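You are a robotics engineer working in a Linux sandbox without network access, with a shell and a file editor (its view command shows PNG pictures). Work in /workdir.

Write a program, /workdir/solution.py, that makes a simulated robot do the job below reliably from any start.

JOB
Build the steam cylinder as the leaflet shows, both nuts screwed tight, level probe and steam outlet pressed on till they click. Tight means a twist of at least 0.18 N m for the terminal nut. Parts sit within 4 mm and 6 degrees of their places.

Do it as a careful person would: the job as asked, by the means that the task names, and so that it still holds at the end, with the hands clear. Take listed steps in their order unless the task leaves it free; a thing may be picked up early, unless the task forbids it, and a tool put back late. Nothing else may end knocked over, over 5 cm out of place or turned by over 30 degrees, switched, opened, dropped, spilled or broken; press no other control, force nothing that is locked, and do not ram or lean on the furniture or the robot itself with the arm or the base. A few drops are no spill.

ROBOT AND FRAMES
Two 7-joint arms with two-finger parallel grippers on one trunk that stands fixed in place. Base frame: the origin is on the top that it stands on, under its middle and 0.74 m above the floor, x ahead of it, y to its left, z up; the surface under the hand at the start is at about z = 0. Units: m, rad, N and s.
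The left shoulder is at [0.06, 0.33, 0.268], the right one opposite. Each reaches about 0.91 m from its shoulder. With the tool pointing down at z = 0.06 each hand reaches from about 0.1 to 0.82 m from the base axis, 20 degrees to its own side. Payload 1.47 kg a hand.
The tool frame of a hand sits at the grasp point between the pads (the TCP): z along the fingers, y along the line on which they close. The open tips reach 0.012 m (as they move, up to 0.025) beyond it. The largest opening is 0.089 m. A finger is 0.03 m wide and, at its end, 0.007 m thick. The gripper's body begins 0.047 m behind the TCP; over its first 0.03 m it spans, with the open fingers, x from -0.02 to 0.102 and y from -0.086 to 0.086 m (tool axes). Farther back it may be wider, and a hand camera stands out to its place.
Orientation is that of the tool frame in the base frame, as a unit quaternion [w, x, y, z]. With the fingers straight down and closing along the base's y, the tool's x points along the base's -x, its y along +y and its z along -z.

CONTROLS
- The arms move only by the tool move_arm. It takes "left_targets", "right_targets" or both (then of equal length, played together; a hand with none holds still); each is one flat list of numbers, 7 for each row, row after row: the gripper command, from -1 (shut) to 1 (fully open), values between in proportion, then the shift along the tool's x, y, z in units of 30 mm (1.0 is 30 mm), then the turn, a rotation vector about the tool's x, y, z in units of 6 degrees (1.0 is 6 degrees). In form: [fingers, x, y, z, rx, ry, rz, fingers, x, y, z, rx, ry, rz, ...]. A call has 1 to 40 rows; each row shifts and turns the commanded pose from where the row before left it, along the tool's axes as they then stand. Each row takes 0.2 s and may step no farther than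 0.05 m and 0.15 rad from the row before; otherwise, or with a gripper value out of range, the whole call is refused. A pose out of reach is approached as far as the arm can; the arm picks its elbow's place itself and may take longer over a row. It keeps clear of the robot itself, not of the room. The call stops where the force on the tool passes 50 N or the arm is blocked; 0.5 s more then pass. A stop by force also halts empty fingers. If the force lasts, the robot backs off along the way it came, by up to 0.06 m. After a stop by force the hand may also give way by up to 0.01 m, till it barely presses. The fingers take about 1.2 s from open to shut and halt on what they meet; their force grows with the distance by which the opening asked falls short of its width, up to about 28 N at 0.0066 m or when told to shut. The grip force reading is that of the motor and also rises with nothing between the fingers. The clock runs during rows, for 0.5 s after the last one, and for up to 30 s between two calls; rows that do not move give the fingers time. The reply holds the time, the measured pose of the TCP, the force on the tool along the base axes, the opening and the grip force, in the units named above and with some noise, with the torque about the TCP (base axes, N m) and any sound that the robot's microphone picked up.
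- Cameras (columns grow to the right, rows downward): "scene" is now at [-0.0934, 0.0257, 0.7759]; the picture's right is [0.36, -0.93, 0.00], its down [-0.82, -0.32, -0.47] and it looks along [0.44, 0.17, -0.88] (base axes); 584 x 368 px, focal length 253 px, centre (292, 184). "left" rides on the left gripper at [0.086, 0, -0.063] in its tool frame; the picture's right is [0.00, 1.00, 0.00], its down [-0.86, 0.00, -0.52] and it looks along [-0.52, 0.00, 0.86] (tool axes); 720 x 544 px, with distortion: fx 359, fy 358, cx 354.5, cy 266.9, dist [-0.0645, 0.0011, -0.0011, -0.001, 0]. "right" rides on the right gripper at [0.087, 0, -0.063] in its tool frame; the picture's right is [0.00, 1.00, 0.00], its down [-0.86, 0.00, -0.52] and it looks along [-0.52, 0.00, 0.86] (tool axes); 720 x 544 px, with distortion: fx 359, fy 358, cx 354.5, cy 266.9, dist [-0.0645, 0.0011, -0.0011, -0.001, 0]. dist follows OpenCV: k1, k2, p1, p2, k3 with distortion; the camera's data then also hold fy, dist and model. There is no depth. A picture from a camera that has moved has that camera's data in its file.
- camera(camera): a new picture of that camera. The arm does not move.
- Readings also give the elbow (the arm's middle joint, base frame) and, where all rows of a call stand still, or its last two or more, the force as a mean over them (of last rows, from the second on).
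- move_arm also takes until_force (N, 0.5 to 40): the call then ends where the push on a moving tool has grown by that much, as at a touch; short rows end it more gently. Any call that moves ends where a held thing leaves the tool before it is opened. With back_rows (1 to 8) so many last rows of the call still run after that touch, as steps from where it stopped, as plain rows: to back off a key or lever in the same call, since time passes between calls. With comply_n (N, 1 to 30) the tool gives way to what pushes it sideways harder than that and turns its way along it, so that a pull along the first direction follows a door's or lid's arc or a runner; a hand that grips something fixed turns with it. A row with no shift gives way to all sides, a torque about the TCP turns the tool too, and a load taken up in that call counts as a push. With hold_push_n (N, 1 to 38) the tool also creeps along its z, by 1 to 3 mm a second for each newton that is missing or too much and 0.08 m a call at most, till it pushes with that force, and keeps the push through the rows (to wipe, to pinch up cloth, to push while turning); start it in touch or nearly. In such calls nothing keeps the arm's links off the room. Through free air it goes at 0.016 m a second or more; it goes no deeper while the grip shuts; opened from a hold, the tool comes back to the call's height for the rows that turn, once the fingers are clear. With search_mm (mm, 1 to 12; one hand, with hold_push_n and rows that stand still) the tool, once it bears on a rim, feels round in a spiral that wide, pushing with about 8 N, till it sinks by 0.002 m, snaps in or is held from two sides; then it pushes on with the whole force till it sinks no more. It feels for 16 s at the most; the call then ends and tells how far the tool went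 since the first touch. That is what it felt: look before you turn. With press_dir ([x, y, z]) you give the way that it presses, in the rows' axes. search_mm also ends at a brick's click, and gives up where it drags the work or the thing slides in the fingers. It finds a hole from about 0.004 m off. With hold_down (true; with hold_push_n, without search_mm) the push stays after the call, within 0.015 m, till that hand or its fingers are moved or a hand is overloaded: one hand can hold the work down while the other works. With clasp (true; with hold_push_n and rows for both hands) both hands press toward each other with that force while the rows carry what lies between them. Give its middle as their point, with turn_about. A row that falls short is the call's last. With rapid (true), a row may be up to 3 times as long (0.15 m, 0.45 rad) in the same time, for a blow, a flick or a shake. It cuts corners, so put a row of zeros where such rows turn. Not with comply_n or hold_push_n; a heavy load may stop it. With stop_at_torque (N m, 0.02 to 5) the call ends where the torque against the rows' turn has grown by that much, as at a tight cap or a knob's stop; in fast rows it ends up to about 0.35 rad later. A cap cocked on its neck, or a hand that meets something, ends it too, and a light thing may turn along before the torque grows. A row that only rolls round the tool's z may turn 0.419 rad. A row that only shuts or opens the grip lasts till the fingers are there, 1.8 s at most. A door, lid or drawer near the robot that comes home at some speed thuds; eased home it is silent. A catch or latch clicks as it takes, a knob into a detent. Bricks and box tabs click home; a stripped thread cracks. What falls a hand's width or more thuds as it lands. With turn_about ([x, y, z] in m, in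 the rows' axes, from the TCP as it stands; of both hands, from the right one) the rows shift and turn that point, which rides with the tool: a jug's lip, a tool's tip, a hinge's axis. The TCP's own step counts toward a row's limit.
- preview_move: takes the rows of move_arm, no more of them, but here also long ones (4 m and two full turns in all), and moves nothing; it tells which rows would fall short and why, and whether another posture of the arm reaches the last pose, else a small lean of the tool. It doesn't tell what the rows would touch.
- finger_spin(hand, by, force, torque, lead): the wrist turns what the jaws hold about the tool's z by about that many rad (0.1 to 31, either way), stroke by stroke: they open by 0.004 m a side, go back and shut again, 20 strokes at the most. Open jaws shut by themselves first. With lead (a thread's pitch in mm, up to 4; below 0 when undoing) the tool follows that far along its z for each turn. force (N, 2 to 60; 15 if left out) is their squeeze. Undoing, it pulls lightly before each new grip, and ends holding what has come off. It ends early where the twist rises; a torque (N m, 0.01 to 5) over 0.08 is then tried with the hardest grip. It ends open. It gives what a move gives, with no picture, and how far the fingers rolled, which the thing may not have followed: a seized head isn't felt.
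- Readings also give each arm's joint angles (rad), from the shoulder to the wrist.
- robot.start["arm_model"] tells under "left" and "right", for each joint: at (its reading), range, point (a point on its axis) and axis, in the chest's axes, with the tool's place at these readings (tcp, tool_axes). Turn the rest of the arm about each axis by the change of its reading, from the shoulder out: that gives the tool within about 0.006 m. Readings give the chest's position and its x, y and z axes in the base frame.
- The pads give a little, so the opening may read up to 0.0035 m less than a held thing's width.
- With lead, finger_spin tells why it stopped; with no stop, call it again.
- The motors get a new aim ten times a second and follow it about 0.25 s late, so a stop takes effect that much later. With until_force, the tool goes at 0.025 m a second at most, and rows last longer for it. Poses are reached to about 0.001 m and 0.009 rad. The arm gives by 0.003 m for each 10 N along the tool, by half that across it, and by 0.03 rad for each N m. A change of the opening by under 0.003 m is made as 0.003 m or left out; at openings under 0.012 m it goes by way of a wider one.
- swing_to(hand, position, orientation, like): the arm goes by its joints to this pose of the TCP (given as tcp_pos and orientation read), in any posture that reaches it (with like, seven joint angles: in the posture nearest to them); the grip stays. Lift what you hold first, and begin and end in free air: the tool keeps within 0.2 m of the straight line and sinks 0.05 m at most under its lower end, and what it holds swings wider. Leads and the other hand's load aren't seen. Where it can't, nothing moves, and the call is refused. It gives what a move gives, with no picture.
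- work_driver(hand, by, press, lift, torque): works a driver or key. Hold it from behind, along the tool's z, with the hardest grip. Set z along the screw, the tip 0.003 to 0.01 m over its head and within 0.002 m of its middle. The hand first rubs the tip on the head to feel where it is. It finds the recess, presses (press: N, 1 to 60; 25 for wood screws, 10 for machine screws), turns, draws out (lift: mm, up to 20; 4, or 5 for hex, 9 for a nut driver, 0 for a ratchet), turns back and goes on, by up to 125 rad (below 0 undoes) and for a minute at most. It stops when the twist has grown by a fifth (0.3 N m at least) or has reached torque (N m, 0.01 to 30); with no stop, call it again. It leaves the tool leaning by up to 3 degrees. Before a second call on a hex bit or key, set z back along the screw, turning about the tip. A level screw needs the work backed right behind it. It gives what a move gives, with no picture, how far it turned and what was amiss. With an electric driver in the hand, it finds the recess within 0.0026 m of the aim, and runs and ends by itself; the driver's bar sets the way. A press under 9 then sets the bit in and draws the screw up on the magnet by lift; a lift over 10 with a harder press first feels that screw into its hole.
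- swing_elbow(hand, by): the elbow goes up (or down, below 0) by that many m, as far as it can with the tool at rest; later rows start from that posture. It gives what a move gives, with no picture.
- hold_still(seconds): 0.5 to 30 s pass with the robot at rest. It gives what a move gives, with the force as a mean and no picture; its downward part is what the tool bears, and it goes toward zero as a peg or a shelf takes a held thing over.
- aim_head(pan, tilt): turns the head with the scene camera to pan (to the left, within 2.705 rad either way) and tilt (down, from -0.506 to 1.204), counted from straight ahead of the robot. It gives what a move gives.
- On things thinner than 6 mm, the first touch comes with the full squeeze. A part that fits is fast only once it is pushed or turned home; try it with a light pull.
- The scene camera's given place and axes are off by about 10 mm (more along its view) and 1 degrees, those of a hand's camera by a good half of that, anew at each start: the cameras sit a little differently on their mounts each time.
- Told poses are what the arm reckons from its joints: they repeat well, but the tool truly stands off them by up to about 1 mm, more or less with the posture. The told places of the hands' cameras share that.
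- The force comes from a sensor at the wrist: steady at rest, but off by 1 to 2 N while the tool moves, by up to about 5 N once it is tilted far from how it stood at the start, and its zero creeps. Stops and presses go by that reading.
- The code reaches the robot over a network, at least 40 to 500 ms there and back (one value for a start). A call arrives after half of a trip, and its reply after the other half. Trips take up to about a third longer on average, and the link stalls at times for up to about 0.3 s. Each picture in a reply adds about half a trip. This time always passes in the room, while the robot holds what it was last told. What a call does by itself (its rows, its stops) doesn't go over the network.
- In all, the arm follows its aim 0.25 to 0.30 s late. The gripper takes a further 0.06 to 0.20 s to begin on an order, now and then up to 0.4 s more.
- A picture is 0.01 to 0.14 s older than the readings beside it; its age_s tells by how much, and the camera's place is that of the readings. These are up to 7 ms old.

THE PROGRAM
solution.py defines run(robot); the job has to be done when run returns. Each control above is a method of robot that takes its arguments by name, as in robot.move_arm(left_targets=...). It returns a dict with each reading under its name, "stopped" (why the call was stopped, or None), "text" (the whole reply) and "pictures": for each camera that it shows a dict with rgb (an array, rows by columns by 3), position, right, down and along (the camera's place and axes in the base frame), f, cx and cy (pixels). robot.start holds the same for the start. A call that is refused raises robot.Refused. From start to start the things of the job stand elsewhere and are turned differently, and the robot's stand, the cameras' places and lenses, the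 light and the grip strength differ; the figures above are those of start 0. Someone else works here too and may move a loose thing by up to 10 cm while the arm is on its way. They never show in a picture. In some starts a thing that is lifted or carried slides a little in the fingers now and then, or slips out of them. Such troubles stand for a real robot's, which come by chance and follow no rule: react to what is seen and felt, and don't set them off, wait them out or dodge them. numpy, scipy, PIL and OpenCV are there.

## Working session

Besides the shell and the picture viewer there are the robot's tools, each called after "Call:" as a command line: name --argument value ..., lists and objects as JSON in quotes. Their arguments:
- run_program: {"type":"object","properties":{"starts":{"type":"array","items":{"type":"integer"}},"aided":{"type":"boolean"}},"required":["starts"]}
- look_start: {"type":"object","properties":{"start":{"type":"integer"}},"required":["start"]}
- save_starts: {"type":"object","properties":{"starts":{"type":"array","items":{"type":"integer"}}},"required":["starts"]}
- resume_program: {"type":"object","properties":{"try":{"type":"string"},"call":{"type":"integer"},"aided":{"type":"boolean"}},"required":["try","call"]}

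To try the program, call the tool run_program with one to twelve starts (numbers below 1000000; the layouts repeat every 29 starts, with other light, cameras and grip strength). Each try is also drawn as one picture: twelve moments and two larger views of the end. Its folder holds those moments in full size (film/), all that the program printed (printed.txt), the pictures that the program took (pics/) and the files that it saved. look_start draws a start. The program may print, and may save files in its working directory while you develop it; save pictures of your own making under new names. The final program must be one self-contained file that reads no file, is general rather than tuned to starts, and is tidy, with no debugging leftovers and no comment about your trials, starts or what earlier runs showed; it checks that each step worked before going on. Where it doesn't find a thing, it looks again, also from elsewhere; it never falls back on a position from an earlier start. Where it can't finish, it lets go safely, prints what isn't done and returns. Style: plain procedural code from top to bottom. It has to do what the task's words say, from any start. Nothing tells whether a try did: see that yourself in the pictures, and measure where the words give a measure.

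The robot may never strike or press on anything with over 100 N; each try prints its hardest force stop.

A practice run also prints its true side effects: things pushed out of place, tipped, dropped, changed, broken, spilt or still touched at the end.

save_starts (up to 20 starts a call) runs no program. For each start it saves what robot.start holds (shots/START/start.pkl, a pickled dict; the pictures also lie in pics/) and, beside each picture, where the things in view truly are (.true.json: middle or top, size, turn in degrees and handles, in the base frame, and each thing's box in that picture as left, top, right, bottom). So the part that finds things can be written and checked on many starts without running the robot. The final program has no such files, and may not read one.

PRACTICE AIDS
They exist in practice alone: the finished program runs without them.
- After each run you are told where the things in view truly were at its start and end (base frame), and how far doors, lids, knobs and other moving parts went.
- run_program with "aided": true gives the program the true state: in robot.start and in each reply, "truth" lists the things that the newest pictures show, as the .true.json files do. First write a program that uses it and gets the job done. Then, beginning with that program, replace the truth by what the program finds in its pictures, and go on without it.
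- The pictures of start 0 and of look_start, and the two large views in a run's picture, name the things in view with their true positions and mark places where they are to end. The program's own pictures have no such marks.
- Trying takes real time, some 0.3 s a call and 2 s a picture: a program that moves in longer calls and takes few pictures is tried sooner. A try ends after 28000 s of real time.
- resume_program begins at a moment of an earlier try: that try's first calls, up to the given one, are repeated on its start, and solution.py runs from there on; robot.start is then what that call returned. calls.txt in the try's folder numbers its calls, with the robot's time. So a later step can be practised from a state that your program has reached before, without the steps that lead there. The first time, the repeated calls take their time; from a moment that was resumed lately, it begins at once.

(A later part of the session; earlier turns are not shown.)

```bash
cd /workdir; cat src/a_head.py src/b_motion.py src/c_solids.py src/d_kit.py
```

```text
"""Builds the steam cylinder from its kit, in the order of the leaflet.

Lengths are in metres and poses are 4 x 4 matrices in the base frame. Every part is
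described by a few tubes and boxes; these serve both to measure its pose from the
edges in the hand cameras' pictures and to keep the grippers clear of it.
"""
from contextlib import suppress
from functools import lru_cache
from itertools import accumulate, islice, product

import cv2
import numpy as np
from scipy.ndimage import map_coordinates
from scipy.spatial.transform import Rotation

HANDS = ("left", "right")
UP = np.array([0.0, 0.0, 1.0])
FULL_OPENING = 0.0889

ROBOT = {}    # the robot, its arm model and its newest readings
AIM = {}      # commanded pose of each hand
OPENING = {}  # commanded opening of each hand
CLICKS = []   # when the microphone heard something snap home


class Trouble(Exception):
    """A step did not go as planned."""


# ---------------------------------------------------------------- poses

def shift(x=0.0, y=0.0, z=0.0):
    pose = np.eye(4)
    pose[:3, 3] = x, y, z
    return pose


def turn(vector):
    pose = np.eye(4)
    pose[:3, :3] = cv2.Rodrigues(np.array(vector, float))[0]
    return pose


def about_z(degrees):
    return turn([0, 0, np.radians(degrees)])


def about_y(degrees):
    return turn([0, np.radians(degrees), 0])


def turn_vector(matrix):
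    return cv2.Rodrigues(matrix[:3, :3])[0].ravel()


def inverse(pose):
    return np.linalg.inv(pose)


def apply(pose, points):
    return (pose[:3, :3] @ np.transpose(points)).T + pose[:3, 3]


def unit(vectors):
    return vectors / np.maximum(np.linalg.norm(vectors, axis=-1, keepdims=True), 1e-12)


def heading(vector):
    return np.degrees(np.arctan2(vector[1], vector[0]))


def tilt(pose):
    return np.degrees(np.arccos(np.clip(pose[2, 2], -1, 1)))


def wrapped(degrees, period=360):
    return (degrees + period / 2) % period - period / 2


def is_near(pose, other, distance, degrees):
    return (np.linalg.norm(pose[:3, 3] - other[:3, 3]) < distance
            and np.linalg.norm(turn_vector(inverse(pose) @ other)) < np.radians(degrees))


def hand_pose(point, yaw, lean=0.0):
    """Fingers down at point, the camera looking towards yaw; lean swings the fingers that way."""
    return shift(*point) @ about_z(yaw) @ about_y(180 - lean)


# ---------------------------------------------------------------- arms

def call(control, **arguments):
    reply = getattr(ROBOT["robot"], control)(**arguments)
    ROBOT["now"].update(reply)
    if any(line.startswith("heard") and "snap" in line for line in reply["text"].splitlines()):
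        CLICKS.append(reply["time_s"])
    return reply


def other_hand(hand):
    return HANDS[1 - HANDS.index(hand)]


def reading(hand, name):
    return ROBOT["now"][hand + "_" + name]


def tool_pose(hand):
    w, x, y, z = reading(hand, "orientation")
    pose = shift(*reading(hand, "tcp_pos"))
    pose[:3, :3] = Rotation.from_quat([x, y, z, w]).as_matrix()
    return pose


def arm_model(told):
    """The arm in the base frame, with each joint as a twist matrix."""
    model = {key: np.array(value, float) for key, value in told.items()}
    model["point"] += ROBOT["now"]["chest position"]
    model["tool"] = shift(*(model["tcp"] + ROBOT["now"]["chest position"]))
    model["tool"][:3, :3] = model["tool_axes"].T
    model["twists"] = np.zeros((7, 4, 4))
    model["twists"][:, :3, :3] = np.cross(np.eye(3), model["axis"][:, None])
    model["twists"][:, :3, 3] = np.cross(model["point"], model["axis"])
    return model


def arm_chain(model, joints):
    """For each link the pose that takes it from where the model has it to where these angles put it."""
    change, twists = (joints - model["at"])[:, None, None], model["twists"]
    steps = np.eye(4) + np.sin(change) * twists + (1 - np.cos(change)) * twists @ twists
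    return np.array(list(accumulate(steps, np.matmul)))


def solve_arm(model, goal, elbow):
    """Joint angles that put the tool at goal with the third joint at elbow, or None."""
    outward = apply(goal, [0, 0, -0.2]) - model["point"][0]
    joints = np.array([np.radians(heading(outward)) * model["axis"][0, 2], 0.2, elbow, 1.6, 0, 1.3, 0])
    moving = [0, 1, 3, 4, 5, 6]
    for count in range(20):
        links = arm_chain(model, joints)
        tool, twists = links[6] @ model["tool"], links @ model["twists"] @ inverse(links)
        axes = twists[:, [2, 0, 1], [1, 2, 0]]
        error = np.concatenate([goal[:3, 3] - tool[:3, 3], 0.3 * turn_vector(goal @ inverse(tool))])
        if count == 0:
            joints[6] = error[3:] @ axes[6] / 0.3
        elif np.linalg.norm(error) < 3e-4:
            return wrapped(joints, 2 * np.pi)
        else:
            jacobian = np.hstack([(twists @ tool[:, 3])[:, :3], 0.3 * axes])[moving]
            step = np.linalg.solve(jacobian @ jacobian.T + 2e-5 * np.eye(6), jacobian @ error)
            joints[moving] += step * min(1, 0.5 / max(abs(step).max(), 1e-9))
    return None


def posture(hand, goal):
    """Joint angles that reach goal with the elbow up and well inside the limits, or None."""
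    model = ROBOT["arms"][hand]
    for elbow in (0, 0.5, -0.5):
        joints = solve_arm(model, goal, elbow)
        if joints is None or joints[3] < 0.55:
            return None
        if (joints > model["range"][:, 0] + 0.08).all() and (joints < model["range"][:, 1] - 0.08).all() and joints[5] > 0.2:
            return joints
    return None


def poses_between(start, goal, step):
    """Poses along the straight way, both ends included, at most step apart."""
    travel, spin = goal[:3, 3] - start[:3, 3], turn_vector(inverse(start) @ goal)
    count = int(np.clip(np.ceil(max(np.linalg.norm(travel) / step, np.linalg.norm(spin) / 0.13)), 1, 40))
    return [shift(*(travel * share)) @ start @ turn(spin * share) for share in np.linspace(0, 1, count + 1)]


def rows_to(hand, goal, step):
    """The arguments for move_arm that take the hand straight to goal."""
    poses, rows = poses_between(AIM[hand], goal, step), []
    for before, after in zip(poses, poses[1:]):
        change = inverse(before) @ after
        rows += [np.clip(2 * OPENING[hand] / FULL_OPENING - 1, -1, 1), *change[:3, 3] / 0.03, *turn_vector(change) / np.radians(6)]
    return {hand + "_targets": [float(value) for value in rows]}


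def reachable(hand, goal):
    return "every row is in reach" in ROBOT["robot"].preview_move(**rows_to(hand, goal, 0.04))["text"]


def move(hand, goal, step=0.03, **options):
    """Moves in a straight line. With options, a stop is left for the caller to judge."""
    start = AIM[hand]
    reply = call("move_arm", **rows_to(hand, goal, step), **options)
    reached = tool_pose(hand)
    short = "out of reach" in reply["text"]
    if reply["stopped"] and "until_force" in options and not short:
        way = unit(goal[:3, 3] - start[:3, 3])
        AIM[hand] = shift(*(way * (way @ (reached[:3, 3] - goal[:3, 3])))) @ goal
    elif reply["stopped"] or short or "hold_push_n" in options:
        AIM[hand] = reached
    else:
        AIM[hand] = goal
    if short or (reply["stopped"] and not options):
        raise Trouble("the %s hand was stopped: %s" % (hand, reply["stopped"] or "out of reach"))
    return reply


def settle(hand, goal, tip=(0, 0, 0)):
    """Trims away what the joints' friction leaves between the tool's point tip and its place at goal."""
    for _ in range(3):
        error = apply(goal, tip) - apply(tool_pose(hand), tip)
        if np.linalg.norm(error[:2]) < 0.0003:
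            break
        move(hand, shift(*(0.7 * error[:2])) @ AIM[hand])


def jaws(hand, opening):
    OPENING[hand] = opening
    move(hand, AIM[hand])
    return reading(hand, "gripper_width")


def swing(hand, goal):
    """Goes by the joints to goal, through free air. False if the arm cannot take that pose."""
    joints = posture(hand, goal)
    if joints is None:
        return False
    x, y, z, w = Rotation.from_matrix(goal[:3, :3]).as_quat().tolist()
    try:
        reply = call("swing_to", hand=hand, position=goal[:3, 3].tolist(), orientation=[w, x, y, z],
                     like=joints.tolist())
    except ROBOT["robot"].Refused:
        return False
    AIM[hand] = tool_pose(hand) if reply["stopped"] else goal
    if reply["stopped"]:
        raise Trouble("the %s hand was stopped: %s" % (hand, reply["stopped"]))
    return True


def connect(robot):
    ROBOT.update(robot=robot, now=dict(robot.start), arms={})
    for hand in HANDS:
        ROBOT["arms"][hand] = arm_model(robot.start["arm_model"][hand])
        AIM[hand] = tool_pose(hand)
        OPENING[hand] = reading(hand, "gripper_width")

# ---------------------------------------------------------------- solids

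def tube(radius, bottom, top, hole=0, x=0, y=0, edges=True, name=None):
    """An upright tube, given in mm. Without edges it only hides and blocks."""
    return {"round": True, "edges": edges, "name": name, "centre": np.array([x, y, (bottom + top) / 2]) / 1000,
            "size": np.array([radius, radius, (top - bottom) / 2]) / 1000, "hole": hole / 1000}


def box(x0, x1, y0, y1, z0, z1, edges=True, name=None):
    """A box, given in mm."""
    low, high = np.array([x0, y0, z0]) / 1000, np.array([x1, y1, z1]) / 1000
    return {"round": False, "edges": edges, "name": name, "centre": (low + high) / 2, "size": abs(high - low) / 2}


def placed(solid, pose):
    """The solid moved to a pose that is upright and turned by a multiple of a right angle."""
    return dict(solid, centre=apply(pose, solid["centre"]), size=abs(pose[:3, :3]).round() @ solid["size"])


def top_of(solid):
    return solid["centre"][2] + solid["size"][2]


def distance_to(solid, points):
    """Distance of points from a solid; below zero inside it."""
    local = points - solid["centre"]
    if solid["round"]:
        radial = np.hypot(local[:, 0], local[:, 1])
        side = radial - solid["size"][0]
        if solid["hole"]:
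            side = np.maximum(side, solid["hole"] - radial)
        beyond = np.array([side, abs(local[:, 2]) - solid["size"][2]]).T
    else:
        beyond = abs(local) - solid["size"]
    return np.linalg.norm(np.maximum(beyond, 0), axis=1) + np.minimum(beyond.max(axis=1), 0)


def hidden_by(solid, points, eye):
    """Which of the points the solid hides from the eye."""
    local, ray = points - solid["centre"], eye - points + 1e-9
    size = solid["size"] - 0.00015
    near, far = (-size - local) / ray, (size - local) / ray
    first, last = np.maximum(np.minimum(near, far).max(axis=1), 0), np.minimum(np.maximum(near, far).min(axis=1), 1)
    if not solid["round"] or not (first < last).any():
        return first < last
    square = (ray[:, :2] ** 2).sum(axis=1)
    middle = -(local[:, :2] * ray[:, :2]).sum(axis=1) / square
    miss = (local[:, :2] ** 2).sum(axis=1) / square - middle ** 2
    outer = np.sqrt(np.maximum(size[0] ** 2 / square - miss, 0))
    inner = np.sqrt(np.maximum((solid["hole"] + 0.00015) ** 2 / square - miss, 0)) * (solid["hole"] > 0)
    first, last = np.maximum(first, middle - outer), np.minimum(last, middle + outer)
    return (first < last) & ((first < middle - inner) | (last > middle + inner))


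def edges_of(solid, spacing, eye=None):
    """Points along a solid's edges and their directions, with a tube's outline as seen from eye."""
    size, curves = solid["size"], []

    def line(middle, axis):
        count = int(np.clip(2 * size[axis] / spacing, 1, 60))
        direction = np.tile(np.eye(3)[axis], (count, 1))
        curves.append((middle + direction * size[axis] * ((2 * np.arange(count) + 1) / count - 1)[:, None], direction))

    if solid["round"]:
        for radius in filter(None, (size[0], solid["hole"])):
            angle = np.linspace(0, 2 * np.pi, int(np.clip(6.3 * radius / spacing, 8, 100)), endpoint=False)
            spoke = np.c_[np.cos(angle), np.sin(angle), 0 * angle]
            along = np.c_[-spoke[:, 1], spoke[:, 0], 0 * angle]
            curves += [(radius * spoke + side * size[2] * UP, along) for side in (-1, 1)]
        if eye is None:
            angles = np.linspace(0, 2 * np.pi, int(np.clip(6.3 * size[0] / spacing, 4, 40)), endpoint=False)
        else:
            towards = eye - solid["centre"]
            spread = np.arccos(min(1, size[0] / max(np.hypot(*towards[:2]), 1e-9)))
            angles = np.radians(heading(towards)) + np.array([-spread, spread] if spread else [])
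        for angle in angles:
            line(size[0] * np.array([np.cos(angle), np.sin(angle), 0]), 2)
    else:
        for axis in range(3):
            for signs in ((0, -1, -1), (0, -1, 1), (0, 1, -1), (0, 1, 1)):
                line(size * np.roll(signs, axis), axis)
    points, directions = map(np.vstack, zip(*curves))
    return points + solid["centre"], directions


def finger_reach(opening):
    """How far the fingertips stand beyond the TCP; they move on an arc."""
    return np.sqrt(0.055 ** 2 - (opening / 2 - 0.009) ** 2) - 0.03004


def fingers(opening, closing_to=None):
    """Both fingers in the tool's frame; with closing_to, the room that they sweep."""
    narrow = opening if closing_to is None else closing_to
    inner, outer, tip = 500 * narrow, 500 * opening, 1000 * finger_reach(narrow)
    solids = []
    for side in (-1, 1):
        solids += [box(-15, 15, side * inner, side * (outer + 7), tip - 10, tip),
                   box(-15, 15, side * inner, side * (outer + 13), tip - 44, tip - 10),
                   box(-15, 15, side * (inner + 2), side * (outer + 26), tip - 56, tip - 44),
                   box(-15, 15, side * (inner + 2), side * (outer + 47), -92, tip - 56)]
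    return solids


HAND_BODY = [box(-25, 25, -53, 53, -80, -44), box(-37, 37, -53, 53, -150, -80), box(-54, -30, -16, 16, -120, -78),
             box(66, 104, -16, 16, -98, -53), box(30, 66, -8, 8, -125, -78), tube(54, -178, -150), tube(42, -290, -178)]


# ---------------------------------------------------------------- the kit

BOARD_TOP, LID_TOP = 0.012, 0.148
ON_CYLINDER = 0.125  # a part with its middle above this lies on the cylinder
ELECTRODE_STANDS = ((0.075, -0.162, 0.11), (0.075, -0.227, 0.11))

# Solids in mm. The board and the shell count z from the table, each part from its own bottom.
SOLIDS = {
    "board": [box(-170, 170, -420, 420, 0, 12), tube(11, 12, 48, x=-35, y=-290)]
    + [box(33, 117, y - 9.5, y + 9.5, 12, 50) for y in (-162, -227)]
    + [box(-164, -6, y - 5, y + 5, 12, 22) for y in (165, 215)]
    + [box(-146, -114, y - 4, y + 4, 12, 22) for y in (-30, 30)]
    + [tube(7, 12, 21, x=-35, y=y) for y in (-160, -220)]
    + [box(-80, 80, -80, 80, 12, 20, edges=False)],
    "shell": [tube(80.7, 133, 149, hole=76.1, name="rim"), tube(76.4, 131, 137.4, hole=68),
              tube(18.9, 24, 43.2, hole=15.7, name="socket"),
              box(-34.5, 34.5, 44.1, 56, 24, 53.5, name="slot"), box(-34.5, 34.5, -56, -44.1, 24, 53.5, name="slot"),
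              tube(74, 12, 132, hole=67.5, edges=False), tube(68, 12, 24, edges=False)],
    "strainer": [tube(15.1, 2.5, 85.5), tube(6.4, 85.5, 107, name="peg"), tube(13, 0, 2.5, edges=False)],
    "electrode": [tube(6.65, 78.5, 117.2, name="collar"), tube(2.85, 117.2, 159.4, name="stud"), box(-1.1, 1.1, -30, 30, 0, 86.4)],
    "bar": [box(-13, 13, -63, 63, 0, 10)] + [tube(9.4, 9.9, 10, y=y) for y in (-50, 0, 50)],
    "gasket": [tube(75.5, 0, 4.9, hole=68.8)],
    "lid": [tube(75.6, 0, 5.6), tube(12, 5.6, 24, hole=8.8, name="boss"), tube(8.9, 5.6, 13.7, hole=4.8, x=-48, name="boss")]
    + [tube(10.8, 5.6, 19.6, hole=3.4, y=y) for y in (-50, 50)],
    "washer": [tube(12, 0, 4.7, hole=3.7)],
    "nut": [tube(12.8, 4, 14, hole=3.1), tube(7.4, 0, 4, hole=3.9)],
    "probe": [tube(8, 34.5, 55.8), tube(2.4, 0.3, 34.5)],
    "outlet": [tube(16.9, 15, 18.5, hole=8.5), tube(16.7, 0, 15, hole=13.2), tube(11.4, 18.5, 45.8, hole=8.5)],
}

SYMMETRY = {"bar": 180, "electrode": 180, "lid": 360}  # the other parts are round

# Colours against the shell's white, as ranges of log(red / green), log(blue / green) and log(green).
COLOURS = {
    "strainer": [((-2.0, -0.22), (-2.0, -0.15), (-3.0, 0.3))],
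    "plate": [((-0.1, 0.1), (-0.08, 0.2), (-2.8, 0.0))],
    "bar": [((0.35, 0.75), (-2.0, -0.33), (-1.3, 0.1))],
    "gasket": [((0.55, 2.0), (-0.45, 0.1), (-2.2, -0.3))],
    "lid": [((-0.07, 0.07), (-0.07, 0.07), (-0.36, 0.6))],
    "washer": [((-0.1, 0.12), (-0.08, 0.2), (-2.8, -0.55))],
    "nut": [((0.05, 0.42), (-1.5, -0.5), (-2.0, 0.6)), ((-0.1, 0.42), (-1.5, -0.15), (0.1, 1.0))],
    "probe": [((0.05, 0.42), (-5.0, -0.75), (-1.6, 0.5))],
    "outlet": [((-0.4, -0.04), (0.03, 0.4), (-3.0, -0.4))],
}

# Inner and outer radius of the patch of colour that a part makes from above.
PATCHES = {"strainer": (0, 0.018), "plate": (0, 0.035), "bar": (0, 0.05), "gasket": (0.066, 0.078), "lid": (0, 0.072),
           "washer": (0, 0.012), "nut": (0, 0.012), "probe": (0, 0.01), "outlet": (0, 0.018)}
SPANS = {"strainer": 0.03, "electrode": 0.065, "bar": 0.02}  # how far the part's middle can be from the patch's

# How a part can lie, as tilt and the step in which to try headings; then the tilts it takes across an edge.
RESTS = {
    "strainer": (((0, 360), (90, 6)), ()),
    "electrode": (((94, 5),), ()),
    "bar": (((0, 5),), ()),
    "gasket": (((0, 360),), ()),
    "lid": (((0, 6),), ()),
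    "washer": (((0, 360),), ()),
    "nut": (((0, 360), (180, 360), (90, 20)), ((62, 20), (118, 20), (25, 30), (155, 30))),
    "probe": (((90, 10),), ((77, 10), (103, 10))),
    "outlet": (((101, 12), (0, 360), (180, 360)), ((77, 12), (125, 12))),
}


# The leaflet's order: each part with the place of its bottom in the cylinder's frame, in mm, and its turn.
STEPS = [("strainer", 0, 0, 24, 0), ("electrode", 0, 50, 24, 90), ("electrode", 0, -50, 24, 90), ("bar", 0, 0, 112, 0),
         ("gasket", 0, 0, 137, 0), ("lid", 0, 0, 142, 0), ("washer", 0, 50, 162, 0), ("washer", 0, -50, 162, 0),
         ("nut", 0, 50, 167, 0), ("nut", 0, -50, 167, 0), ("probe", -48, 0, 122, 0), ("outlet", 0, 0, 150, 0)]

# How high above its place a part is let go.
LET_GO = {"gasket": 0.0115, "nut": 0.006, "probe": 0.023, "outlet": 0.001}

# How high above its first guide a part is held for a last look, where it can slide far in the fingers.
HOVER = {"electrode": 0.036}

# What a part has to find on its way down, from the top.
GUIDES = {"strainer": ("socket",), "electrode": ("slot",), "bar": ("stud", "collar", "peg"), "gasket": ("rim",),
          "lid": ("stud", "rim"), "washer": ("stud",), "nut": ("stud",), "probe": ("boss",), "outlet": ("boss",)}

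PINS = ("stud", "collar", "peg")  # these may lean

NUT_WIDTH, PITCH, TIGHT_TORQUE = 0.0256, 0.001, 0.25
```

```bash
cd /workdir; cat src/e_vision.py src/f_find.py
```

```text
# ---------------------------------------------------------------- measuring in pictures

MOUNT = {hand: np.eye(4) for hand in HANDS}  # true camera pose in the frame of the told one
WHITE = {}                                   # the shell's colour as each camera sees it


def edge_field(image, blur):
    """For each pixel a complex number: twice the angle of the edge there, and how clear it is."""
    smooth = cv2.GaussianBlur(image, (0, 0), blur)
    across, down = cv2.Sobel(smooth, -1, 1, 0) / 8, cv2.Sobel(smooth, -1, 0, 1) / 8
    xx, yy, xy = (cv2.GaussianBlur(p.sum(axis=2), (0, 0), blur) for p in (across ** 2, down ** 2, across * down))
    floor = (0.035 * smooth.mean(axis=2) + 1.5) ** 2 / blur
    return ((xx - yy + 2j * xy) / (xx + yy + floor)).astype(np.complex64)


def make_view(hand, picture, tool, opening):
    told = shift(*picture["position"])
    told[:3, :3] = Rotation.from_matrix(np.array([picture[k] for k in ("right", "down", "along")]).T).as_matrix()
    image = picture["rgb"].astype(np.float32)
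    return {"hand": hand, "told": told, "tool": tool, "opening": opening, "lens": picture,
            "image": cv2.GaussianBlur(image, (0, 0), 0.7), "sharp": edge_field(image, 0.8), "soft": edge_field(image, 1.6)}


def look(hand):
    picture = call("camera", camera=hand)["pictures"][hand]
    return make_view(hand, picture, tool_pose(hand), reading(hand, "gripper_width"))


def camera_pose(view):
    return view["told"] @ MOUNT[view["hand"]]


def project(view, points):
    """Pixels of points given in the camera's frame."""
    lens = view["lens"]
    k1, k2, p1, p2, k3 = lens["dist"]
    depth = np.maximum(points[..., 2], 1e-3)
    x, y = points[..., 0] / depth, points[..., 1] / depth
    square = np.minimum(x * x + y * y, 3)
    gain = 1 + square * (k1 + square * (k2 + square * k3))
    return np.stack([lens["f"] * (x * gain + 2 * p1 * x * y + p2 * (square + 2 * x * x)) + lens["cx"],
                     lens["fy"] * (y * gain + p1 * (square + 2 * y * y) + 2 * p2 * x * y) + lens["cy"]], axis=-1)


def in_picture(view, pixels):
    rows, columns = view["sharp"].shape
    return (pixels[..., 0] > 3) & (pixels[..., 0] < columns - 4) & (pixels[..., 1] > 3) & (pixels[..., 1] < rows - 4)


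def in_sight(view, points, others):
    """Which base frame points are neither outside the picture nor behind the fingers or the others."""
    camera = camera_pose(view)
    seen = in_picture(view, project(view, apply(inverse(camera), points)))
    for solids, pose in [(fingers(view["opening"] + 0.0005), view["tool"])] + others:
        back = inverse(pose)
        local, eye = apply(back, points[seen]), apply(back, camera[:3, 3])
        seen[seen] = ~np.any([hidden_by(solid, local, eye) for solid in solids], axis=0)
    return seen


def outline(view, solids, pose, others):
    """The body's edge points that the view shows, in the body's frame, and the edges' normals in the picture."""
    camera = camera_pose(view)
    eye = apply(inverse(pose), camera[:3, 3])
    spacing = 4 * np.linalg.norm(eye - solids[0]["centre"]) / view["lens"]["f"]
    points, directions = map(np.vstack, zip(*[edges_of(s, spacing, eye) for s in solids if s["edges"]]))
    seen = in_sight(view, apply(pose, points), [(solids, pose)] + others)
    points, directions = points[seen], directions[seen]
    to_camera = inverse(camera) @ pose
    along = unit(project(view, apply(to_camera, points + 1e-4 * directions)) - project(view, apply(to_camera, points)))
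    return points, np.c_[-along[:, 1], along[:, 0]]


def sample(image, pixels):
    column, row = np.moveaxis(np.rint(pixels).astype(int), -1, 0)
    return image[np.clip(row, 0, image.shape[0] - 1), np.clip(column, 0, image.shape[1] - 1)]


def colours_at(view, points):
    return sample(view["image"], project(view, apply(inverse(camera_pose(view)), points)))


def agreement(view, field, pixels, normals):
    """Per point, from -1 to 1: whether the picture has an edge there that runs the same way."""
    return (sample(view[field], pixels) * (normals[:, 0] - 1j * normals[:, 1]) ** 2).real * in_picture(view, pixels)


def scan(views, solids, pose, span, others, plane=np.eye(3)[:2]):
    """Slides the body in the plane, up to span either way, to where its edges match best. Gives score and pose."""
    nearest = min(np.linalg.norm(camera_pose(view)[:3, 3] - pose[:3, 3]) for view in views)
    steps = np.linspace(-span, span, 2 * int(span / (0.008 * nearest)) + 3)
    offsets = np.stack(np.meshgrid(steps, steps), axis=-1).reshape(-1, 2) @ plane
    total, count = 0, 5
    for view in views:
        points, normals = outline(view, solids, pose, others)
        keep = slice(None, None, 1 + len(points) // 150)
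        back = inverse(camera_pose(view))
        moved = apply(back @ pose, points[keep]) + (offsets @ back[:3, :3].T)[:, None]
        total = total + agreement(view, "soft", project(view, moved), normals[keep]).sum(axis=1)
        count += len(points[keep])
    best = np.argmax(total)
    return total[best] / count, shift(*offsets[best]) @ pose


def nearest_edges(view, pixels, normals, reach):
    """How far along each normal the picture's edge lies, and how much to trust it."""
    steps = np.arange(-reach - 1, reach + 1.01, 0.5)
    places = pixels[:, None] + steps[:, None] * normals[:, None]
    profile = np.stack([map_coordinates(view["image"][..., k], [places[..., 1], places[..., 0]], order=1, mode="nearest")
                        for k in range(3)], axis=-1)
    slope = np.linalg.norm(profile[:, 2:] - profile[:, :-2], axis=2)
    before, at, after, steps = slope[:, :-2], slope[:, 1:-1], slope[:, 2:], steps[2:-2]
    merit = np.sqrt(at) * (at > before) * (at >= after) * np.exp(-(steps / reach) ** 2)
    pick = np.arange(len(pixels)), np.argmax(merit, axis=1)
    bend = np.minimum(before[pick] - 2 * at[pick] + after[pick], -1e-6)
    found = steps[pick[1]] + np.clip(0.25 * (before[pick] - after[pick]) / bend, -0.3, 0.3)
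    clear = agreement(view, "sharp", pixels + found[:, None] * normals, normals)
    return found, np.maximum(clear, 0) * (merit[pick] > 0)


def adjust(views, things, poses_for, spreads, others, reaches=(5, 3, 2, 2)):
    """Finds the values, each within about its spread of zero, for which the things' edges fit the views.

    Each thing is a list of solids, and poses_for(values, view) lists their poses. Gives the values and a score up to 1.
    """
    spreads = np.array(spreads, float)
    scaled, score = np.zeros(len(spreads)), 0.0
    for reach in reaches:
        gaps, trusts, slopes = [], [], []
        for view in views:
            back = inverse(camera_pose(view))
            placed = list(zip(things, poses_for(scaled * spreads, view)))
            varied = [poses_for((scaled + 0.01 * way) * spreads, view) for way in np.eye(len(spreads))]
            for k, (solids, pose) in enumerate(placed):
                points, normals = outline(view, solids, pose, others + placed[:k] + placed[k + 1:])
                pixels = project(view, apply(back @ pose, points))
                gap, trust = nearest_edges(view, pixels, normals, reach)
                gaps.append(gap)
                trusts.append(trust)
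                slopes.append(np.stack([((project(view, apply(back @ poses[k], points)) - pixels) * normals).sum(axis=1) / 0.01
                                        for poses in varied], axis=1))
        gaps, trusts, slopes = np.concatenate(gaps), np.concatenate(trusts), np.vstack(slopes)
        step = np.zeros(len(spreads))
        for _ in range(6):
            weights = trusts / (1 + ((gaps - slopes @ step) / (0.3 * reach)) ** 2)
            step = np.linalg.solve((slopes.T * weights) @ slopes + np.eye(len(spreads)), (slopes.T * weights) @ gaps - scaled)
        scaled = scaled + step
        score = (trusts * np.exp(-((gaps - slopes @ step) / 0.9) ** 2)).sum() / (len(gaps) + 5)
    return scaled * spreads, score


def nudge(values):
    """The pose for three shifts and three turns."""
    return shift(*values[:3]) @ turn(values[3:6])


def refine(views, solids, pose, spreads, others, frame=None):
    """Fits a body's pose; spreads are three shifts in mm and three turns in degrees, along the frame's axes."""
    frame = shift(*apply(pose, solids[0]["centre"])) if frame is None else frame
    rest = inverse(frame) @ pose
    spreads = np.r_[np.array(spreads[:3]) / 1000, np.radians(spreads[3:])]
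    values, score = adjust(views, [solids], lambda values, view: [frame @ nudge(values) @ rest], spreads, others)
    return score, frame @ nudge(values) @ rest


def follow(views, solids, pose, span, spreads, others):
    """Finds a body that has shifted sideways by up to span. Gives score and pose."""
    return refine(views, solids, scan(views, solids, pose, span, others)[1], spreads, others)

# ---------------------------------------------------------------- finding the parts

SCENE = {"board": shift(z=-2), "shell": shift(z=-2)}  # their poses; far out of the way until they are found
BUILT = []   # solids of the cylinder as far as it is built
LOOSE = []   # the parts still to be fitted: {"kind", "pose"}

CERTAIN, SURE, PLAUSIBLE = 0.42, 0.3, 0.2                 # scores of a fit
LEVEL, TIPPED = (3, 3, 0.7, 0.1, 0.1, 4), (3, 3, 2, 5, 5, 5)  # how far a fit may stray, in mm and degrees


def bodies(without=None):
    """Everything known that can hide or obstruct a part, as solids and pose."""
    return [(BUILT, SCENE["shell"]), (SOLIDS["board"], SCENE["board"])] + [
        (SOLIDS[part["kind"]], part["pose"]) for part in LOOSE if part is not without]


def surface(solids, spacing=0.004):
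    return np.vstack([edges_of(solid, spacing)[0] for solid in solids])


def middle(kind, pose):
    return apply(pose, SOLIDS[kind][0]["centre"])


def blockers(views, point, reach, without=None):
    """Those solids that lie near enough to the lines of sight to hide something within reach of the point."""
    lines = np.vstack([np.linspace(point, camera_pose(view)[:3, 3], 40) for view in views])
    near = [([solid for solid in solids if distance_to(solid, apply(inverse(pose), lines)).min() < reach + 0.006], pose)
            for solids, pose in bodies(without)]
    return [body for body in near if body[0]]


def coloured(view, kind, points):
    red, green, blue = np.log((colours_at(view, points) + 1) / WHITE[view["hand"]]).T
    values, ranges = np.c_[red - green, blue - green, green][:, None], np.array(COLOURS[kind])
    return ((values > ranges[..., 0]) & (values < ranges[..., 1])).all(axis=2).any(axis=1)


def colour_share(views, kind, pose, others):
    """How much of the part, if it stood at this pose, would show its colour."""
    core = dict(SOLIDS[kind][0])
    core["size"] = np.maximum(core["size"] - 0.003, 0.001)
    if core["round"] and core["hole"]:
        core["hole"] += 0.003
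    points = apply(pose, surface([core]))
    hits = np.concatenate([coloured(view, kind, points[in_sight(view, points, others)]) for view in views])
    return hits.sum() / (len(hits) + 1)


def resting(kind, point, level, part_tilt, part_heading):
    """The pose of a part that rests on this level with its middle over the point."""
    pose = about_z(part_heading) @ about_y(part_tilt)
    lowest = apply(pose, surface(SOLIDS[kind], 0.002))[:, 2].min()
    return shift(*(point[:2] - middle(kind, pose)[:2]), level - lowest) @ pose


def supports():
    """What a part can lie on besides the table, as solids and pose."""
    return [([solid for solid in SOLIDS["board"] if solid["edges"]], SCENE["board"]), (BUILT, SCENE["shell"])]


def levels_near(point):
    """Heights of the surfaces near the point that a part could rest on."""
    aloft = int(point[2] > ON_CYLINDER)
    solids, pose = supports()[aloft]
    local = apply(inverse(pose), point)
    levels = [top_of(solid) for solid in solids if aloft * ON_CYLINDER < top_of(solid) < LID_TOP + 0.003
              and distance_to(solid, np.array([[*local[:2], solid["centre"][2]]]))[0] < 0.03 + 0.05 * aloft]
    if not levels or (abs(local[:2]) > SOLIDS["board"][0]["size"][:2] - 0.02).any():
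        levels.append(0.0)
    return sorted(set(np.round(levels, 4)))


def rests_near(kind, point):
    """Poses in which the part could rest near the point, each with how far its fit may stray."""
    stands = apply(SCENE["board"], ELECTRODE_STANDS)
    if kind == "electrode" and np.linalg.norm(stands[:, :2] - point[:2], axis=1).min() < 0.012:
        stand = shift(*point[:2], BOARD_TOP) @ about_z(heading(SCENE["board"][:3, 1]))
        return [(stand @ about_y(lean), (3, 3, 0.5, 1, 0.3, 1)) for lean in np.arange(-2.4, 2.5, 0.8)]
    level_rests, edge_rests = RESTS[kind]
    levels, rests, axis = levels_near(point), [], shift(*point[:2])
    for level in levels:
        for part_tilt, step in level_rests + (edge_rests if level < levels[-1] else ()):
            first = resting(kind, point, level, part_tilt, 0)
            spreads = LEVEL if (part_tilt, step) in level_rests else TIPPED
            rests += [(axis @ about_z(angle) @ inverse(axis) @ first, spreads) for angle in range(0, SYMMETRY.get(kind, 360), step)]
    return rests


def support_gap(kind, pose):
    """How far the part, at this pose, would float above its support; below zero it would sink into it."""
    points = apply(pose, surface(SOLIDS[kind], 0.003))
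    gaps = [distance_to(solid, apply(inverse(frame), points)).min() for solids, frame in supports() for solid in solids]
    return min(points[:, 2].min(), *gaps)


def by_colour(views, kind, fit, others):
    """The fit, with its score lowered where its colour is wrong."""
    score, pose = fit
    return score * (min(1, 0.4 + 1.2 * colour_share(views, kind, pose, others)) if kind in COLOURS else 1), pose


def judged(views, kind, fit, others):
    """The fit of a loose part, with its score lowered where its colour or its support is wrong."""
    score, pose = by_colour(views, kind, fit, others)
    if kind != "electrode" or tilt(pose) > 10:
        score *= np.exp(-(max(0, abs(support_gap(kind, pose)) - 0.0015) / 0.003) ** 2)
    return score, pose


def best(fits):
    return max(fits, key=lambda fit: fit[0])


def tipped(kind, pose):
    """The pose tipped to all sides and lowered onto its support, as when the part lies across something."""
    centre = shift(*middle(kind, pose))
    for angle, side in product((7, 14, 22), range(0, 360, 45)):
        other = shift(z=0.04) @ centre @ about_z(side) @ about_y(angle) @ about_z(-side) @ inverse(centre) @ pose
        for _ in range(5):
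            other = shift(z=-support_gap(kind, other)) @ other
        yield other, TIPPED


def best_guess(views, kind, guesses, span, others):
    """Fits the most promising of the guesses. Gives the best score and pose."""
    solids = SOLIDS[kind]
    rough = sorted((scan(views, solids, pose, span, others) + (spreads,) for pose, spreads in guesses), key=lambda fit: -fit[0])
    likely = sorted((judged(views, kind, fit[:2], others) + fit[2:] for fit in rough[:24]), key=lambda fit: -fit[0])
    fits = [judged(views, kind, refine(views, solids, pose, spreads, others), others) for _, pose, spreads in likely[:6]]
    # Of two poses that fit about equally well, the one that explains more edges is right.
    return max(fits, key=lambda fit: fit[0] * sum(len(outline(view, solids, fit[1], others)[0]) for view in views) ** 0.4)


def identify(views, kind, point, span, part=None):
    """Finds how a part lies within span of the point; for a known part it tries harder. Gives score and pose."""
    views = [view for view in views if in_picture(view, project(view, apply(inverse(camera_pose(view)), point)))]
    if not views:
        return 0.0, None
    views = sorted(views, key=lambda view: np.linalg.norm(camera_pose(view)[:3, 3] - point))[:3]
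    size = np.linalg.norm(surface(SOLIDS[kind]) - SOLIDS[kind][0]["centre"], axis=1).max()
    others = blockers(views, point, span + size, part)
    fit = best_guess(views, kind, rests_near(kind, point), span, others)
    if part is not None and fit[0] < CERTAIN:
        other = best_guess(views, kind, [(part["pose"], TIPPED), *tipped(kind, fit[1])], span, others)
        fit = other if other[0] > fit[0] + 0.07 else fit
    return fit


def patches(views, kind, count):
    """The places on and round the board, and on the cylinder, where the kind's colour is thickest."""
    cell = 0.0025
    x, y = np.meshgrid(np.arange(-0.3, 0.32, cell), np.arange(-0.445, 0.445, cell))
    points = apply(SCENE["board"], np.c_[x.ravel(), y.ravel(), np.full(x.size, 0.024)])
    points[np.linalg.norm(points[:, :2] - SCENE["shell"][:2, 3], axis=1) < 0.078, 2] = LID_TOP + 0.007
    for view in views:
        view.setdefault("ground", in_sight(view, points, [(SOLIDS["shell"], SCENE["shell"])]))
    votes = sum(coloured(view, kind, points) & view["ground"] for view in views) / (sum(view["ground"] for view in views) + 0.3)
    inner, outer = PATCHES[kind]
    steps = np.arange(-int(1.6 * outer / cell), int(1.6 * outer / cell) + 1) * cell
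    radius = np.hypot(steps, steps[:, None])
    inside, around = (radius >= inner) & (radius <= outer), radius > 1.3 * outer
    strength = cv2.filter2D(votes.reshape(x.shape), -1, inside / inside.sum() - 0.7 * around / around.sum()).ravel()
    found = []
    while len(found) < count and strength.max() > 0.06:
        found.append(points[np.argmax(strength)])
        strength[np.linalg.norm(points - found[-1], axis=1) < 2 * outer] = 0
    return found


def leads(views, kind, count):
    """Scores and poses of what looks like such a part in these views, the most likely first."""
    def ranked(places, span):
        fits = [identify(views, kind, place, span) for place in places]
        return sorted((fit for fit in fits if fit[0] > 0.08), key=lambda fit: -fit[0])

    if kind == "electrode":
        yield from ranked(apply(SCENE["board"], ELECTRODE_STANDS), 0.004)
        yield from ranked(patches(views, "plate", count + 1), SPANS[kind])
    else:
        yield from ranked(patches(views, kind, count + 3), SPANS.get(kind, 0.012))


def find_shell(views):
    """Searches the whole work area for the shell's rim. Gives score and pose."""
    return best(scan(views, SOLIDS["shell"][:2], shift(x, y), 0.04, [])
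                for x in np.arange(0.24, 0.53, 0.07) for y in np.arange(-0.2, 0.45, 0.07))


def fit_mount(hand, views, names):
    """Adjusts how the camera sits on the hand, together with the named things' places. Gives the score."""
    def poses(values):
        return [SCENE[name] @ nudge([x, y, 0, 0, 0, angle]) for name, (x, y, angle) in zip(names, values[6:].reshape(-1, 3))]

    def poses_for(values, view):
        return camera_pose(view) @ inverse(nudge(values)) @ inverse(camera_pose(view)) @ poses(values)

    spreads = [0.004] * 3 + [0.01] * 3 + [0.003, 0.003, 0.03] * len(names)
    values, score = adjust(views, [SOLIDS[name] for name in names], poses_for, spreads, [], (5, 4, 3, 3, 2, 2))
    MOUNT[hand] = MOUNT[hand] @ nudge(values)
    SCENE.update(zip(names, poses(values)))
    return score


def calibrate(hand, round_views, far_views):
    """Measures the camera's mount, the shell and the board, from views all round the shell and others. Gives the score."""
    rows, places = [], []
    for view in round_views:
        _, pose = best(scan([view], SOLIDS["shell"], shift(z=z) @ SCENE["shell"], 0.024, []) for z in np.linspace(-0.016, 0.016, 9))
        places.append(pose[:3, 3])
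        rows.append(np.c_[-camera_pose(view)[:3, :3], np.eye(3)[:, :2]])
    rough = np.linalg.lstsq(np.vstack(rows), np.concatenate(places), rcond=None)[0]
    MOUNT[hand] = MOUNT[hand] @ shift(*rough[:3])
    SCENE["shell"] = shift(*rough[3:])
    score = fit_mount(hand, round_views, ["shell"])
    _, SCENE["board"] = best(scan(round_views, SOLIDS["board"], SCENE["shell"] @ about_z(angle), 0.006, [(SOLIDS["shell"], SCENE["shell"])])
                             for angle in np.arange(-5, 5.1, 0.5))
    fit_mount(hand, round_views + far_views, ["shell", "board"])
    rim = apply(SCENE["shell"], edges_of(tube(78.4, 148.9, 149), 0.01)[0])
    WHITE[hand] = np.median(np.vstack([colours_at(view, rim) for view in round_views]), axis=0)
    return score
```

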